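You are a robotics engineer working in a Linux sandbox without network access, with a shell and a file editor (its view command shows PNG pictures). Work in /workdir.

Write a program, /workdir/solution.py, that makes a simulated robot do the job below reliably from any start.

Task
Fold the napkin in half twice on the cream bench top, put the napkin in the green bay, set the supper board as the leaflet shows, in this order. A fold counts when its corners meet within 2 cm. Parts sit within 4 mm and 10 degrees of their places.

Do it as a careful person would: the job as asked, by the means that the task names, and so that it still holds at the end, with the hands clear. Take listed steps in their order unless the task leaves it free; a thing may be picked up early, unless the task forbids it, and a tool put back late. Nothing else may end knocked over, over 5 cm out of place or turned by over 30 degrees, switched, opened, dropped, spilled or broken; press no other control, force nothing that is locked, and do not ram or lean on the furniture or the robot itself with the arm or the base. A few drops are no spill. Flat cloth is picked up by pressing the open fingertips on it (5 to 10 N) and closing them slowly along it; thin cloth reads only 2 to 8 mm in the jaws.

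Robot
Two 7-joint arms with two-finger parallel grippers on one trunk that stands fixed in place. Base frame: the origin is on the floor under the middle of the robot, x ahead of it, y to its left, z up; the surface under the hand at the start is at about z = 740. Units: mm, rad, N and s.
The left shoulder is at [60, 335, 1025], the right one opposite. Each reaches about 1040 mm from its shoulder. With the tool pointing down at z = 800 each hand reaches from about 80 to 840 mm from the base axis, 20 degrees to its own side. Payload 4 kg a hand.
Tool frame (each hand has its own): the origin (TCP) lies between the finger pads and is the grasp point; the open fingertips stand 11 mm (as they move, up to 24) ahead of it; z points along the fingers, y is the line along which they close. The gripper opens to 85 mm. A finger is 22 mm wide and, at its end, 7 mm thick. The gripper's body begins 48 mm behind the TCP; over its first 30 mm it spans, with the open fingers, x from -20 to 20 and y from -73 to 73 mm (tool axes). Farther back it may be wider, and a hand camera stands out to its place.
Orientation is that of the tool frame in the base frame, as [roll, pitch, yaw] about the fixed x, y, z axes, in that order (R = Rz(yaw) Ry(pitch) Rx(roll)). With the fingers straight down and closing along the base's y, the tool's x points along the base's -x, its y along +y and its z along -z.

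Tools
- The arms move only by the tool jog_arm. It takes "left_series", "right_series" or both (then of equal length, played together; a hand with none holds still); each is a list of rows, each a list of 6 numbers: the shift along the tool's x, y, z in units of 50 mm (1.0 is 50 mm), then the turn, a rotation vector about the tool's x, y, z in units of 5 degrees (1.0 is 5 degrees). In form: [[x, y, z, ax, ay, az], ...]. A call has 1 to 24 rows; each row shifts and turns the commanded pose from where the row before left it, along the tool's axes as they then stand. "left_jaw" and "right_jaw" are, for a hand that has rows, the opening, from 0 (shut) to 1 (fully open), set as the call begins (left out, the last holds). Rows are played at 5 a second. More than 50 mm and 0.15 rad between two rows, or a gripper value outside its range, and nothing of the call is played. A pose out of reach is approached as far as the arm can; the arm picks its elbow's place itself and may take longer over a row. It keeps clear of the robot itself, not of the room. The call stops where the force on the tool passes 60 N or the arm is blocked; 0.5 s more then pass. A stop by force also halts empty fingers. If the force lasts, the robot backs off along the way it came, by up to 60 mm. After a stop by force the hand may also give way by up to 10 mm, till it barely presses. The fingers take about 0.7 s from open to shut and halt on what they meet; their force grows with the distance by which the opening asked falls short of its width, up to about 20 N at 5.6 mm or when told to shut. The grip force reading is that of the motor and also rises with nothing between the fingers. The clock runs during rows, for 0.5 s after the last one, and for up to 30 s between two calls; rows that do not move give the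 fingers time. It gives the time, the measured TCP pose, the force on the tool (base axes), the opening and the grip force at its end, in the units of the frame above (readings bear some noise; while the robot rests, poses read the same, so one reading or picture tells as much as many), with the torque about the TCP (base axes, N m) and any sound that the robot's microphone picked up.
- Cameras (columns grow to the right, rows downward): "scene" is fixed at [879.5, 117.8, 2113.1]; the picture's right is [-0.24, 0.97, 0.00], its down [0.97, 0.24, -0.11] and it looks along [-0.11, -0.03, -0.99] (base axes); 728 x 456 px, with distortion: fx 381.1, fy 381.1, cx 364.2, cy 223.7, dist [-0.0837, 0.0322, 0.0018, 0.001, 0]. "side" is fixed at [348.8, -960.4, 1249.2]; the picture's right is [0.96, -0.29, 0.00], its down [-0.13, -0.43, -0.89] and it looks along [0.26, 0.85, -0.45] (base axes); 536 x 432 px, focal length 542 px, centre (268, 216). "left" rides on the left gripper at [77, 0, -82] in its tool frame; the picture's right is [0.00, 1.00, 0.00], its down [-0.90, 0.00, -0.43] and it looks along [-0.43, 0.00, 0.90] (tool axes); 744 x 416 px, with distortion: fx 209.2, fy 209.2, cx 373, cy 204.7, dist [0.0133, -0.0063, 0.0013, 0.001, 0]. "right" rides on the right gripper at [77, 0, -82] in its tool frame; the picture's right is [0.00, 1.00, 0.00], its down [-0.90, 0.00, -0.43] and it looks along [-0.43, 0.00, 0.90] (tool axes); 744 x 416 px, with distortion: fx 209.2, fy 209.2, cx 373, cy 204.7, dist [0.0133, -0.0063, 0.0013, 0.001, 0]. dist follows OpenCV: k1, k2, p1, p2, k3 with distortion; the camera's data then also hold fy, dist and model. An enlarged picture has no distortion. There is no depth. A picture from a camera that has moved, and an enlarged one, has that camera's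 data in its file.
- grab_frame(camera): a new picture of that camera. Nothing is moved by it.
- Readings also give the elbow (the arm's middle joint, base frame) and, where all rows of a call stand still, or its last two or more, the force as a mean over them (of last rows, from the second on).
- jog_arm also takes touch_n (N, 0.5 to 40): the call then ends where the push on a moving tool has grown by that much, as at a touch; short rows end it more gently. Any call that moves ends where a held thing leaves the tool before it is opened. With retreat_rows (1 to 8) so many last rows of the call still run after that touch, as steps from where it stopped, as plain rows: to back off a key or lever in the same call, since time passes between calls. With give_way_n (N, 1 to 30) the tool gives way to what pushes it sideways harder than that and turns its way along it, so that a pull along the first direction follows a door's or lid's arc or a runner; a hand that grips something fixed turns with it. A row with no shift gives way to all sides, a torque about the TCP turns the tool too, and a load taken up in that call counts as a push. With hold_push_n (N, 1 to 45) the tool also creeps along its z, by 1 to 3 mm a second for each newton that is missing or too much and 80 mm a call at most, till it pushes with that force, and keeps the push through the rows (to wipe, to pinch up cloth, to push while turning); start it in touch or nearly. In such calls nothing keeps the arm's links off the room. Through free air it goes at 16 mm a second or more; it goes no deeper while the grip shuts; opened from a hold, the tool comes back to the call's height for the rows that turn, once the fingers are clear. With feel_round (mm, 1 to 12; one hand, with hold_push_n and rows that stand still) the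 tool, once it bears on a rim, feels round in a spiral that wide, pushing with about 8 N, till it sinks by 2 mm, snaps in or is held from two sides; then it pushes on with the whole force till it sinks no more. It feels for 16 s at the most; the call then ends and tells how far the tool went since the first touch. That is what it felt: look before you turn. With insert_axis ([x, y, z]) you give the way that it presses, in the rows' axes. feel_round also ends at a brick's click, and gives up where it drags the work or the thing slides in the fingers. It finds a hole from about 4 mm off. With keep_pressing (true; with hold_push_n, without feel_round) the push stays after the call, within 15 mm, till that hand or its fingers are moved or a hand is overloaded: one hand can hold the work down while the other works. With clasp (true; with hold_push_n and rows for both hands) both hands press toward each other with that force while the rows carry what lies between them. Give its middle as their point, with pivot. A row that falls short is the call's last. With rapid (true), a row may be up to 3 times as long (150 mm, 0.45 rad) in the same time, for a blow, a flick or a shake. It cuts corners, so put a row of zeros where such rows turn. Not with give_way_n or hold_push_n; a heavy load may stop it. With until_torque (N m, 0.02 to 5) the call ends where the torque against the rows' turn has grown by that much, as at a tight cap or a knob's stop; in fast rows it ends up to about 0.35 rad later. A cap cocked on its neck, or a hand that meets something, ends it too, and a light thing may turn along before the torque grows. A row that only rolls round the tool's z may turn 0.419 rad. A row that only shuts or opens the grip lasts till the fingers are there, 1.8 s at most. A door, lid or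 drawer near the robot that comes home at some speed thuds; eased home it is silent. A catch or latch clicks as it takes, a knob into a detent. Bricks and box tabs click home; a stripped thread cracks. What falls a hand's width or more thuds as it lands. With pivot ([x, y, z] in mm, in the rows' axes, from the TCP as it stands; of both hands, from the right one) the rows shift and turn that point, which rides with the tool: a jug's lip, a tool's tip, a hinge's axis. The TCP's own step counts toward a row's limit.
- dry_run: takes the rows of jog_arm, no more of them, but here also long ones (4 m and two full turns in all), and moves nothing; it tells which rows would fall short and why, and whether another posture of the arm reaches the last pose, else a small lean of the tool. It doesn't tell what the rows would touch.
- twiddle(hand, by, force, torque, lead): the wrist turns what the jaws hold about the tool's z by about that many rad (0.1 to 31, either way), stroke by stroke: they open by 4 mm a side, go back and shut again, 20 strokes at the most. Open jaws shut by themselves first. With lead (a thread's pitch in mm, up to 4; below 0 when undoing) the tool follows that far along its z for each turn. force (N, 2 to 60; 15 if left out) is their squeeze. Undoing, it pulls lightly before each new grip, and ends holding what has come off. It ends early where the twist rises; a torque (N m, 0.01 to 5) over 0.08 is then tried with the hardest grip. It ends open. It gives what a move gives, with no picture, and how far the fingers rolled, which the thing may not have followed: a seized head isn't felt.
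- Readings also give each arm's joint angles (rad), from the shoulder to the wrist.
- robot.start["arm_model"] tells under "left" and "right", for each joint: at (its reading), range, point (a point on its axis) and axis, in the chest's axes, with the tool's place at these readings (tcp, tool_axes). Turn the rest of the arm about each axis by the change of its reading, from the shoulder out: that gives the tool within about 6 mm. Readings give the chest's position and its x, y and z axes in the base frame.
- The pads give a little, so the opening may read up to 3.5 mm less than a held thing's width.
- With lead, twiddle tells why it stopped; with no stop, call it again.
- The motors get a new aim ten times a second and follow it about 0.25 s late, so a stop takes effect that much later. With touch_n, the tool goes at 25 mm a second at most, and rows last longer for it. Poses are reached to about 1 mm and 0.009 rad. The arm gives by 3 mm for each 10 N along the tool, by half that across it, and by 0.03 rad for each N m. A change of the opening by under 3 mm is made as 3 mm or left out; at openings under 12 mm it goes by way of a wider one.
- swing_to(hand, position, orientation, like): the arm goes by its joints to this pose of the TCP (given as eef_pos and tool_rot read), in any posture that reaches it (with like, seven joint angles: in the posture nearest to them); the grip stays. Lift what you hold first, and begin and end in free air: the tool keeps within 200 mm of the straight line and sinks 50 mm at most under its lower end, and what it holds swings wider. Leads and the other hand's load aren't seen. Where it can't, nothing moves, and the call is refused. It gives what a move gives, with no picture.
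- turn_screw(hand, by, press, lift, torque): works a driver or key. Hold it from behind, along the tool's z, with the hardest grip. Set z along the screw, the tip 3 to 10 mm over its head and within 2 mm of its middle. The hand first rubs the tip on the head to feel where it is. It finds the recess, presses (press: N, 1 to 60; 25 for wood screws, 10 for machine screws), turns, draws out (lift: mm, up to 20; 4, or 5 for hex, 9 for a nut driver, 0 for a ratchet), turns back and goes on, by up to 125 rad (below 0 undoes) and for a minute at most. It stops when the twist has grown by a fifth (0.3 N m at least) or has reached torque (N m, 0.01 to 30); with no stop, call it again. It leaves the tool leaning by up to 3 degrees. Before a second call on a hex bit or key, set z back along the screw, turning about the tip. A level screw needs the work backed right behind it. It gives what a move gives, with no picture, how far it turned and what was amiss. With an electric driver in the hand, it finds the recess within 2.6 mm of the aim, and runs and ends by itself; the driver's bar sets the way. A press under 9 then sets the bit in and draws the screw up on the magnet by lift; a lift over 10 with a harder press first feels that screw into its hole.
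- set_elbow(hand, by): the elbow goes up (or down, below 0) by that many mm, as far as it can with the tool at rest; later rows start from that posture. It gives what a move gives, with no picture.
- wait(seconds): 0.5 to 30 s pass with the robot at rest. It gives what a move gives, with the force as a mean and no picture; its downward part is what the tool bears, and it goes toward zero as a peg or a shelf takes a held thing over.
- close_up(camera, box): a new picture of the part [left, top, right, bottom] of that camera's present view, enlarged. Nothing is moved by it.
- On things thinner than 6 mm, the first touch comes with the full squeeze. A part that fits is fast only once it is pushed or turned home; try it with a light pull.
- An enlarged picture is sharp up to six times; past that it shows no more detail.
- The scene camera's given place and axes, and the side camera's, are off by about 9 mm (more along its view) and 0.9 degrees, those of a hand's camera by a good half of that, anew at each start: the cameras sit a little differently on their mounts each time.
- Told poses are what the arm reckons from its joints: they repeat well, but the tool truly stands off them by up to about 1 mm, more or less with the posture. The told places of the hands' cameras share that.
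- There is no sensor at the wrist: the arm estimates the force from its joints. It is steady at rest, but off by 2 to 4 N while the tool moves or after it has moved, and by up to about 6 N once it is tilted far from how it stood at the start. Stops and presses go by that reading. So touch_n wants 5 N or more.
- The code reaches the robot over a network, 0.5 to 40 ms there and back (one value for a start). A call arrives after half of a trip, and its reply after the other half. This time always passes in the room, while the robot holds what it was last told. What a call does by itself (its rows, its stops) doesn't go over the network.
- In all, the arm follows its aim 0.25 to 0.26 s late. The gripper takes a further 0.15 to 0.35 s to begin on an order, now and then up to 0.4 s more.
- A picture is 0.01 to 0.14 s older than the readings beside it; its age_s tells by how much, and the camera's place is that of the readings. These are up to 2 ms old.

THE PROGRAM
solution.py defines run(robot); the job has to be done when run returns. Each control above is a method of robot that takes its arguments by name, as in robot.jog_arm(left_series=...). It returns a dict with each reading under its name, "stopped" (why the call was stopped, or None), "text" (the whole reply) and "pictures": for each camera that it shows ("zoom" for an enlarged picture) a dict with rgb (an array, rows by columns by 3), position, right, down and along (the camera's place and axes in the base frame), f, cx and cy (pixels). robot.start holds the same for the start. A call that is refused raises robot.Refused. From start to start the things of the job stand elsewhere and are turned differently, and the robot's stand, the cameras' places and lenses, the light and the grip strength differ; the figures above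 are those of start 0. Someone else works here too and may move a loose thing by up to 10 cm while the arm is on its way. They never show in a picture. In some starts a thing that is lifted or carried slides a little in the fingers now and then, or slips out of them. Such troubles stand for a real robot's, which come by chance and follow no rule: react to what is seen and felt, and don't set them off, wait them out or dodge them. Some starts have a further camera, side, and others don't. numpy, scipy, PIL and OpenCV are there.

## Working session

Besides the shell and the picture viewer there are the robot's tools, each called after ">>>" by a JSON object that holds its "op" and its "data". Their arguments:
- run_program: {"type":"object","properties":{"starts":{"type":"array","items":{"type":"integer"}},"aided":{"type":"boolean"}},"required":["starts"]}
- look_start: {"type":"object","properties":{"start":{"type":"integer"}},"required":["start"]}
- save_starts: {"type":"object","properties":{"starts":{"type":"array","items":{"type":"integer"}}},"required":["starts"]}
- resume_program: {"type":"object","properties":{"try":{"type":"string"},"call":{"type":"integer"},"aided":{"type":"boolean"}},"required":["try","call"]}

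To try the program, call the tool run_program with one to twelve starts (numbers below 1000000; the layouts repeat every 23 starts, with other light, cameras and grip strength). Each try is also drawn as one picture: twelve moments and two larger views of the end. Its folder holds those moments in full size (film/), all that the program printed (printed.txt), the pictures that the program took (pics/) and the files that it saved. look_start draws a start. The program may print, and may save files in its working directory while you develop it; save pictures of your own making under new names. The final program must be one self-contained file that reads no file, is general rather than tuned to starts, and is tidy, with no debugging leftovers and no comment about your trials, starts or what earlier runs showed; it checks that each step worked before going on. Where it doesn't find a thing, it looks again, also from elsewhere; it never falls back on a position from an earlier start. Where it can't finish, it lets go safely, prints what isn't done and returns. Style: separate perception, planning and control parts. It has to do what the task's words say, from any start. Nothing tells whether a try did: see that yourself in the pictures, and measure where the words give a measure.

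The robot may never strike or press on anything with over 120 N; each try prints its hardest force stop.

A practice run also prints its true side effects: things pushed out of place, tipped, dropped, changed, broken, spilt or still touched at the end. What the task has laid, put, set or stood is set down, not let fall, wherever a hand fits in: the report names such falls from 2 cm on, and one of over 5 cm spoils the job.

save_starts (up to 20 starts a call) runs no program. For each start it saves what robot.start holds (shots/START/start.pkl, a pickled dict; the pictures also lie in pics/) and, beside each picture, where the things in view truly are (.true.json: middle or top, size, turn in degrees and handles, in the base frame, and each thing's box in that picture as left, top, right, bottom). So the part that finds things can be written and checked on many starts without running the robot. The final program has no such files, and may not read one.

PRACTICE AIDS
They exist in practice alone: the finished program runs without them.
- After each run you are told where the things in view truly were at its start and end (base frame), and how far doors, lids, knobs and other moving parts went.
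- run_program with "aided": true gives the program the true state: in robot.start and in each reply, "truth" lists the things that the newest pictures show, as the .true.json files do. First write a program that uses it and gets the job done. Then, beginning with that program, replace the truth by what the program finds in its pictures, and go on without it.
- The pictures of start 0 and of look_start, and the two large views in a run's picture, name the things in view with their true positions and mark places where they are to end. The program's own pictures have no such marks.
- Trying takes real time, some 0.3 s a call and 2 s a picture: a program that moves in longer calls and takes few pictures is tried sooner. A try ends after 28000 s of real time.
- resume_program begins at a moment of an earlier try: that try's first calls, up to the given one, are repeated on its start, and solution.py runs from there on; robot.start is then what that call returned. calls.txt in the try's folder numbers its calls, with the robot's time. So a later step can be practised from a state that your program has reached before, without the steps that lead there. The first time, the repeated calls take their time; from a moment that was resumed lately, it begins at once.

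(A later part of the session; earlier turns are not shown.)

```bash
cd /workdir && ls && wc -l src/*.py
```

```text
__pycache__
cal031.pkl
cal036.pkl
clothlib.py
cm.py
dev.py
dev_board.py
dev_cloth.py
dev_full.py
dev_load.py
devlib.py
e52.py
e55.py
e56.py
e57.py
e62.py
e63.py
e64.py
e67.py
e69.py
e70.py
e71.py
e72.py
e73.py
e74.py
e75.py
e76.py
e78.py
e80.py
e82.py
e83.py
e84.py
e85.py
e88.py
e90.py
ed.py
ex.py
exp.py
exp_fold2.py
facelib.py
final.py
geo.py
lg.py
lib0.py
log.txt
lx.sh
mk.sh
mont.py
om.py
pics
pk.py
runs
shots
solution.py
src
src_073
src_077
src_079
src_082
src_085
src_086
src_088
src_091
start0
t1.py
t10.py
t11.py
t12.py
t13.py
t14.py
t15.py
t2.py
t20.py
t21.py
t22.py
t23.py
t24.py
t25.py
t26.py
t3.py
t30.py
t31.py
t32.py
t33.py
t34.py
t35.py
t36.py
t37.py
t38.py
t39.py
t4.py
t5.py
t6.py
t7.py
t8.py
t9.py
tru.py
v
   132 src/1_geometry.py
   128 src/2_things.py
   425 src/3_perception.py
   234 src/4_perception_cloth.py
   230 src/5_planning.py
   400 src/6_planning_cloth.py
   248 src/7_control.py
   364 src/8_job_board.py
   393 src/9_job_cloth.py
  2554 total
```

```bash
cd /workdir && cat src/9*.py
```

```text
ROUNDS = 20         # moves that it may take to bring a hem to the front edge
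ATTEMPTS = 6        # tries at each fold


class Folder:
    """Folds the napkin twice and lays it in the bay.

    For each fold a hem is slid out over the bench's front edge. Both hands take it by its faces, let
    the cloth hang, draw it onto the bench over that edge, and bring the hem down on the opposite one.
    """

    def __init__(self, place, world):
        self.place, self.rig, self.room = place, place.rig, Room(world)
        self.middle = self.find()
        self.hands = sorted(HANDS, key=lambda hand: -norm(self.middle - self.rig.arms[hand].shoulder))
        self.hand = self.hands[1]
        self.arm, self.side = self.rig.arms[self.hand], SIDES[HANDS.index(self.hand)]
        self.front = self.locate_front()
        self.last = None

    def find(self):
        """Where the napkin lies, as the scene camera shows it, or else a hand's over either end of the bench."""
        rig, bench = self.rig, self.place.bench
        for end in (None, 330, -330, 0):
            if end is None:
                rig.rest(*HANDS)
                view = rig.look("scene")
            else:
                point = bench.out([-120, end, 0])
                hand = min(HANDS, key=lambda each: norm(point - rig.arms[each].shoulder))
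                rig.rest(other(hand))
                view = rig.view_past_fingers(hand, point, 620)
            try:
                return Cloth(view, bench, 620).middle
            except Unseen:
                continue
        raise Failure("the napkin was not found")

    def locate_front(self):
        """A frame on the bench's front edge, near the napkin."""
        rough = self.place.bench.along(-BENCH_SIZE[0] / 2)
        rough = rough.along(0, rough.into(self.middle)[1])
        for inward, distance in ((60, 340), (110, 450), (160, 560)):
            front = find_front(self.rig.view_past_fingers(self.hand, rough.out([inward, 0, 0]), distance), rough)
            if front is not None:
                DBG("front", FRONT(front), rough.into(front.p))
                return front
        raise Failure("the bench's front edge was not found")

    def view(self, point, height, distance, hand=None):
        """The napkin, as it shows from above a point."""
        hand = hand or self.hand
        self.rig.rest(other(hand))
        view = self.rig.view_past_fingers(hand, point, distance)
        cloth = Cloth(view, Pose.level(point, self.front.yaw, height), 380)
        DBG(SNAPC(view, cloth, self.place.bench))
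        return cloth

    def look(self, height=2.0, distances=(620, 620, 680), hand=None):
        """The whole napkin, seen from above."""
        for distance in distances:
            try:
                cloth = self.view(self.middle, height, distance, hand)
            except Unseen:
                self.middle = self.find()
                cloth = self.view(self.middle, height, distance, hand)
            self.middle = (cloth.outline.min(0) + cloth.outline.max(0)) / 2
            if cloth.whole:
                break
        return cloth

    def sight(self, hem):
        """A close look at a hem that should lie about so."""
        self.middle = hem.frame.out([100, 0, 0])
        hem = self.view(hem.frame.out([70, 0, 0]), hem.height, 260 + hem.half).hem(hem, self.front)
        DBG("  hem", self.front.into(hem.corners())[:, :2].round().tolist(), np.round(hem.flaws), LOCAL(self.front))
        return hem

    # ------------------------------------------------------------ moving it on the bench

    def pull(self, cloth):
        """Pinches a corner of the crumpled napkin and draws it along, so that the napkin opens."""
        rig, hand = self.rig, self.hand
        pull = self.last = plan_opening(self.arm, self.room, cloth, self.last)
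        if pull is None:
            return
        DBG("  pull", self.front.into(pull.points[np.linspace(0, len(pull.points) - 1, 4).astype(int)])[:, :2].round().astype(int).tolist())
        for inward, opening in ((0, 42), (12, 54), (-6, 48)):
            if rig.drag(hand, pull.poses(self.arm, inward), opening, 8, 22):
                self.middle = pull.points[-1] - 160 * toward(pull.headings[-1])
                break
        rig.unpinch(hand, 38)

    def peel(self, hem):
        """Undoes a fold far enough to lay bare the hem beneath."""
        rig, hand = self.rig, self.hand
        DBG("PEEL", Spy.me.n)
        for opening in (34, 28, 40):
            if rig.drag(hand, plan_peel(self.arm, hem, opening), opening, 5, 18):
                break
        rig.unpinch(hand, 22)

    def slide(self, ways, opening, push):
        """Presses on the cloth with each hand that has a way, and takes it through that way's frames."""
        DBG("  slide", {h: self.front.into([w[0].p, w[-1].p])[:, :2].round().astype(int).tolist() for h, w in ways.items()})
        self.rig.stroke({hand: shove_poses(self.rig.arms[hand], ways[hand], opening) for hand in self.hands if hand in ways},
                        opening, push)

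    def shove(self, *frames, hand=None):
        """Slides the folded napkin as a whole through these frames."""
        self.slide({hand or self.hand: between(*frames)}, 66, 4)
        self.middle = frames[-1].p

    def overhang(self, hem, station):
        """Slides a hem that lies near a station till it hangs over the front edge. Returns it as it then lies, or None."""
        goal, half = station.along(-LIP), hem.half
        for attempt in range(4):
            misses = goal.into(hem.corners())
            if not outside(misses[:, 0], -11 - 3 * attempt, 6).any() and abs(misses[:, 1].mean()) < 16:
                return hem
            if hem.whole:
                ways, hem = plan_slide(self.rig.arms, hem, goal)
                self.slide(ways, 10, 6)
            else:
                self.shove(hem.frame.along(68, 0, hem.height), goal.along(68, 0, hem.height))
            hem = self.sight(hem.at(goal))
            if abs(hem.half - half) > 20:
                break
        return None

    def fetch(self, bare):
        """Brings a whole hem over the front edge: the one that was left bare, if any, or else the best.

        Returns it, with the flaws that it showed while it lay flat.
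        """
        station = plan_station(self.rig.arms, self.room, self.front, self.front.p, SIDE / 2)
        goal = station.along(-LIP)
        if bare is not None:
            hem = self.sight(bare)
            hanging = self.overhang(hem, station) if hem.whole else None
            if hanging is not None:
                return replace(hanging, flaws=np.maximum(hem.flaws, hanging.flaws))
        for _ in range(ROUNDS):
            cloth = self.look()
            hem = min(cloth.hems(), key=lambda each: distances(each, goal).sum() + 30 * max(each.fault - 6, 0), default=None)
            DBG("  hems", hem and (self.front.into(hem.corners())[:, :2].round().tolist(), hem.flaws))
            if hem is None:
                self.pull(cloth)
                continue
            ways, after = plan_slide(self.rig.arms, hem, goal)
            if distances(after, goal).max() > 1:
                self.slide(ways, 10, 6)
                self.middle = after.frame.out([130, 0, 0])
                continue
            hem = cloth.hem(hem, self.front)
            hanging = self.overhang(hem, station)
            if hanging is not None:
                return replace(hanging, flaws=np.maximum(hem.flaws, hanging.flaws))
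        raise Failure("no hem of the napkin could be laid bare")

    # ------------------------------------------------------------ holding it by its faces

    def carry(self, clamps, frame, stops, step=22.0):
        """Takes the hands through stops in a frame. Returns whether they all got to the last."""
        ways = {clamp.hand: clamp.poses(frame, stops) for clamp in clamps}
        self.rig.follow(ways, step=step)
        self.rig.pause(ways, 2)
        DBG("   at", stops[-1], [(round(norm(self.rig.pose(h).p - w[-1].p)), self.rig.width(h)) for h, w in ways.items()])
        return all(self.rig.is_at(hand, way[-1]) for hand, way in ways.items())

    def take(self, clamps, frame, hold):
        """Closes the fingers on the cloth that hangs over the front edge. Returns whether they all hold it."""
        rig, hands = self.rig, [clamp.hand for clamp in clamps]
        entries = {clamp.hand: clamp.entry(frame) for clamp in clamps}
        for hand in sorted(hands, key=self.hands.index):
            if not rig.swing(hand, entries[hand][0]):
                rig.hover(hand, entries[hand][0], JAWS, 200)
            DBG("   over", hand, np.round(rig.reading[hand + "_joint angles"], 2).tolist())
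        rig.follow(entries, step=20, opening=JAWS)
        if all(rig.is_at(hand, entries[hand][-1]) for hand in hands):
            rig.follow({clamp.hand: clamp.scoop(frame, hold) for clamp in clamps}, step=6.5)
            for stop in CLOSING[1:]:
                rig.follow({clamp.hand: [clamp.under(hold, *stop)] for clamp in clamps}, step=5, opening=stop[2])
            rig.grip(hands, 0)
            DBG("   shut", [(rig.width(c.hand), rig.pose(c.hand).p - c.pose(hold, 0, 1).p, rig.reading[c.hand + "_ft_force"]) for c in clamps], TIPV(rig, self.hand if self.hand in hands else hands[0]), LOCAL(self.front))
            if rig.holds(*hands):
                return True
            rig.follow({clamp.hand: [clamp.under(hold, *CLOSING[2])] for clamp in clamps}, step=5, opening=CLOSING[2][2])
        DBG("   not taken", [rig.pose(h).p - entries[h][-1].p for h in hands])
        rig.follow({hand: poses[-2::-1] for hand, poses in entries.items()}, step=20)
        return False

    def lower_hem(self, expected):
        """The hem that lies beneath the hands. A corner is judged by its own hand's camera, or of a short hem by either."""
        views = {hand: self.rig.look(hand) for hand in HANDS}
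        corners = []
        for hand, side in zip(HANDS, SIDES):
            near = expected.frame.along(30, side * (expected.half - 30), expected.height)
            found = [(expected.frame.out([0, side * expected.half, 0]), SIDE)]
            for camera in [hand] if expected.whole else HANDS:
                with suppress(Unseen):
                    found.append(Cloth(views[camera], near, 110).corner(expected, side, self.front))
            corners.append(min(found, key=lambda corner: corner[1]))
        points, flaws = zip(*corners)
        return Hem.between(*points, flaws)

    def double(self, hem, allowed):
        """Takes up a hem that hangs over the front edge, and lays it on the opposite one.

        If either is out of true by more than is allowed, it is laid well short of the other, which is
        then left bare to be taken next. Returns the lower hem, and whether the fold was made.
        """
        rig = self.rig
        frame = self.front.along(0, self.front.into(hem.frame.p)[1])
        tucked = hem.whole and hem.fault > allowed      # then the corners are left free to fall open
        clamps = plan_clamps(rig.arms, self.room, frame, hem.half - 42 * tucked)[1]
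        hold = hold_frame(hem, self.front)
        if not self.take(clamps, frame, hold):
            return hem, False
        DBG("TAKEN", Spy.me.n)
        for stops in (HANGING, RAISING, RAISING):
            self.carry(clamps, frame, stops)
            DBG("   hang", SIDEV(rig, frame.out([-20, 0, 150]), 330), LOCAL(self.front))
            self.carry(clamps, frame, DRAPING + shifted(LAYING, SLACK * hem.whole))
            lower = self.lower_hem(Hem(frame.along(34), hem.half))
            DBG("   lower", self.front.into(lower.corners())[:, :2].round().tolist(), np.round(lower.flaws), SIDEV(rig, frame.out([80, 0, 30]), 240), LOCAL(self.front))
            made = rig.holds(*HANDS) and max(hem.fault, lower.fault) < allowed
            if lower.fault < allowed or not rig.holds(*HANDS):
                break
        if made:
            wider = np.clip(lower.half - hem.half, -5, 4)
            clamps = [replace(clamp, y=clamp.y + side * wider) for clamp, side in zip(clamps, SIDES)]
        target = (lower.frame if made else frame.along(180)) @ hem.frame.inverse() @ hold
        self.carry(clamps, target, LANDING, 12)
        DBG("   down", LOCAL(self.front))
        rig.pause(HANDS, 4, 16)
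        self.carry(clamps, target, LEAVING, 14)
        rig.rest(*self.hands)
        self.middle = frame.out([100, 0, 0])
        return lower, made

    # ------------------------------------------------------------ the folds

    def locate(self, yaw, height, hand=None):
        """Looks at the folded napkin. Returns the look, and the frame of its outline whose x axis is nearest to a direction."""
        cloth = self.look(height, (420, 540) if height < 6 else (340, 480), hand)
        frame = cloth.box()[0]
        return cloth, Pose.level(frame.p, yaw + wrap(frame.yaw - yaw, np.pi / 2), height)

    def fold_once(self):
        """Makes the first fold. Returns the strip's frame, with x from its open edge to its closed one."""
        lower = None
        for attempt in range(ATTEMPTS):
            lower, made = self.double(self.fetch(lower), 9 + attempt)
            if made:
                cloth, strip = self.locate(self.front.yaw, 5)
                flaws = [cloth.gap(strip.along(-75, side * 154), side, 1) for side in SIDES] + [cloth.askew(*STRIP)]
                DBG("FOLD1", Spy.me.n, np.round(flaws), LOCAL(self.front))
                if max(flaws) < 19 + attempt:
                    return strip
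                self.peel(lower)
        raise Failure("the first fold could not be made to meet")

    def fold_again(self, strip):
        """Makes the second fold. Returns the square's frame, with x from its open corner to its closed one."""
        station = plan_station(self.rig.arms, self.room, self.front, strip.p, STRIP[0] / 2)
        pivot = min(stations(self.room, self.front, strip.p, 172), key=lambda each: norm(each.p - strip.p)).along(178, 0, 5)
        turn = -self.side * np.pi / 2
        self.shove(strip, pivot.along(-15).turned(turn / 3), pivot.turned(turn), station.along(STRIP[1] / 2 - LIP, 0, 5).turned(turn))
        lower = Hem(station.along(-LIP), STRIP[0] / 2)
        DBG("TURNED", Spy.me.n)
        for attempt in range(ATTEMPTS):
            hem = self.sight(lower)
            hem = self.overhang(hem, station) if abs(hem.half - STRIP[0] / 2) < 12 else None
            if hem is None:
                break
            lower, made = self.double(hem, 13 + attempt)
            if made:
                cloth, square = self.locate(self.front.yaw, 8)
                flaws = cloth.gap(square.along(-75, self.side * 75), self.side, 2), cloth.askew(*SQUARE)
                DBG("FOLD2", Spy.me.n, np.round(flaws), LOCAL(self.front))
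                if max(flaws) < 21 + attempt:
                    return square.turned(-self.side * np.pi / 4)
                self.peel(lower)
        raise Unfolded("the second fold could not be made to meet")

    # ------------------------------------------------------------ to the bay

    def diamond(self, yaw, height=8.0, hand=None):
        """The folded napkin's frame, with x along the diagonal that is nearest to a direction."""
        return self.locate(yaw + np.pi / 4, height, hand)[1].turned(-np.pi / 4)

    def choose_delivery(self, square):
        """The best way to the bay that the arm's joints allow."""
        rig = self.rig
        plans = plan_deliveries(rig.arms, self.room, self.front, square.p)
        for plan in plans:
            hand = plan.clamp.hand
            rig.rest(other(hand))
            if rig.swing(hand, plan.clamp.entry(plan.station)[0]) and rig.could_follow(hand, plan.rehearsal()):
                break
        else:
            plan = plans[0]
        rig.rest(*HANDS)
        return plan

    def deliver(self, square):
        """Takes the folded napkin by its open corner, so that its corners stay together, and lays it in the bay."""
        rig = self.rig
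        plan = self.choose_delivery(square)
        hand, goal = plan.clamp.hand, plan.station.along(SQUARE_DIAGONAL / 2 - APEX, 0, 8)
        self.shove(square, goal.along(45), goal)
        for _ in range(ATTEMPTS):
            square = self.diamond(goal.yaw)
            x, y, _ = goal.into(square.p)
            DBG("  diamond", Spy.me.n, round(x), round(y), round(np.degrees(wrap(square.yaw - goal.yaw))), LOCAL(self.front))
            if abs(x) > 7 or abs(y) > 20 or abs(wrap(square.yaw - goal.yaw)) > 0.12:
                self.shove(square, goal)
                continue
            station = plan.station.along(0, plan.station.into(square.out([APEX - SQUARE_DIAGONAL / 2, 0, 0]))[1])
            rig.rest(other(hand))
            if self.take([plan.clamp], station, station.along(-3)):
                break
        else:
            raise Failure("the folded napkin could not be taken up")
        plan.bed = plan.bed.along(-x - 3).turned(goal.yaw - square.yaw)
        rig.move(hand, *plan.way(station), step=25, turn=0.1)
        self.bed(plan)
        self.settle_in_bay(hand)

    def bed(self, plan):
        """Lays the napkin, which hangs over the bay, down in it."""
        rig, clamp = self.rig, plan.clamp
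        top = clamp.poses(plan.bed, BEDDING[:1])[0]
        for _ in range(2):
            rig.pause([clamp.hand], 3)
            DBG("   over bay", rig.width(clamp.hand), round(norm(rig.pose(clamp.hand).p - top.p)), np.round(rig.reading[clamp.hand + "_joint angles"], 2).tolist(), SIDEV(rig, plan.bed.out([120, 0, 120]), 300), LOCAL(plan.bed))
            if not rig.holds(clamp.hand):
                raise Unfolded("the napkin slipped out on its way to the bay")
            if norm(rig.pose(clamp.hand).p - top.p) < 70 and self.carry([clamp], plan.bed, BEDDING, 14):
                break
            rig.move(clamp.hand, top, step=20)
            rig.swing(clamp.hand, top)
        else:
            raise Failure("the bay is out of reach")
        DBG("   bedded", SIDEV(rig, plan.bed.out([70, 0, 20]), 220), LOCAL(plan.bed))
        rig.pause([clamp.hand], 4, 20)
        self.carry([clamp], plan.bed, QUITTING, 12)
        rig.rest(clamp.hand)

    def settle_in_bay(self, hand):
        """Makes sure that the napkin lies flat within the bay's walls."""
        board = self.place.board
        bay = Pose.level(board.out(BAY_MIDDLE), board.yaw, DECK + 8)
        for _ in range(4):
            self.middle = bay.p
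            cloth, square = self.locate(bay.yaw, DECK + 8, hand)
            beyond = np.abs(bay.into(cloth.outline)[:, :2]).max() - BAY_HALF
            DBG("  in bay", Spy.me.n, bay.into(square.p)[:2], round(np.degrees(wrap(square.yaw - bay.yaw))), round(beyond), round(cloth.askew(*SQUARE)), LOCAL(bay))
            if cloth.askew(*SQUARE) > 25 or norm(flat(square.p - bay.p)) > 60:
                break
            if beyond < -2:
                return
            self.shove(square, bay, hand=hand)
        raise Failure("the napkin does not lie folded in the bay")

    def fold_and_deliver(self):
        for _ in range(3):
            try:
                return self.deliver(self.fold_again(self.fold_once()))
            except Unfolded as mishap:
                reason = str(mishap)
                DBG("the napkin: again", reason)
                self.middle, self.last = self.find(), None
        raise Failure(reason)


def run(robot):
    rig = Rig(robot)
    try:
        place = Workplace(rig)
        DBG('CAL[%r] = %r' % ((round(float(rig.lenses['left'].f), 1), round(float(rig.lenses['scene'].f), 1)), {c: (rig.mounts[c].round(4).tolist(), rig.tints[c].round(3).tolist()) for c in rig.mounts}))
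        setter = Setter(place)
        setter.survey([step.kind for step in LEAFLET])
        Folder(place, setter.world()).fold_and_deliver()
        DBG("DONE", Spy.me.n, Spy.me.time)
        setter.set_board()
    except Failure as failure:
        print(f"The job is not done: {failure}.")
        DBG("the job failed:", failure)
    rig.stand_down()
```

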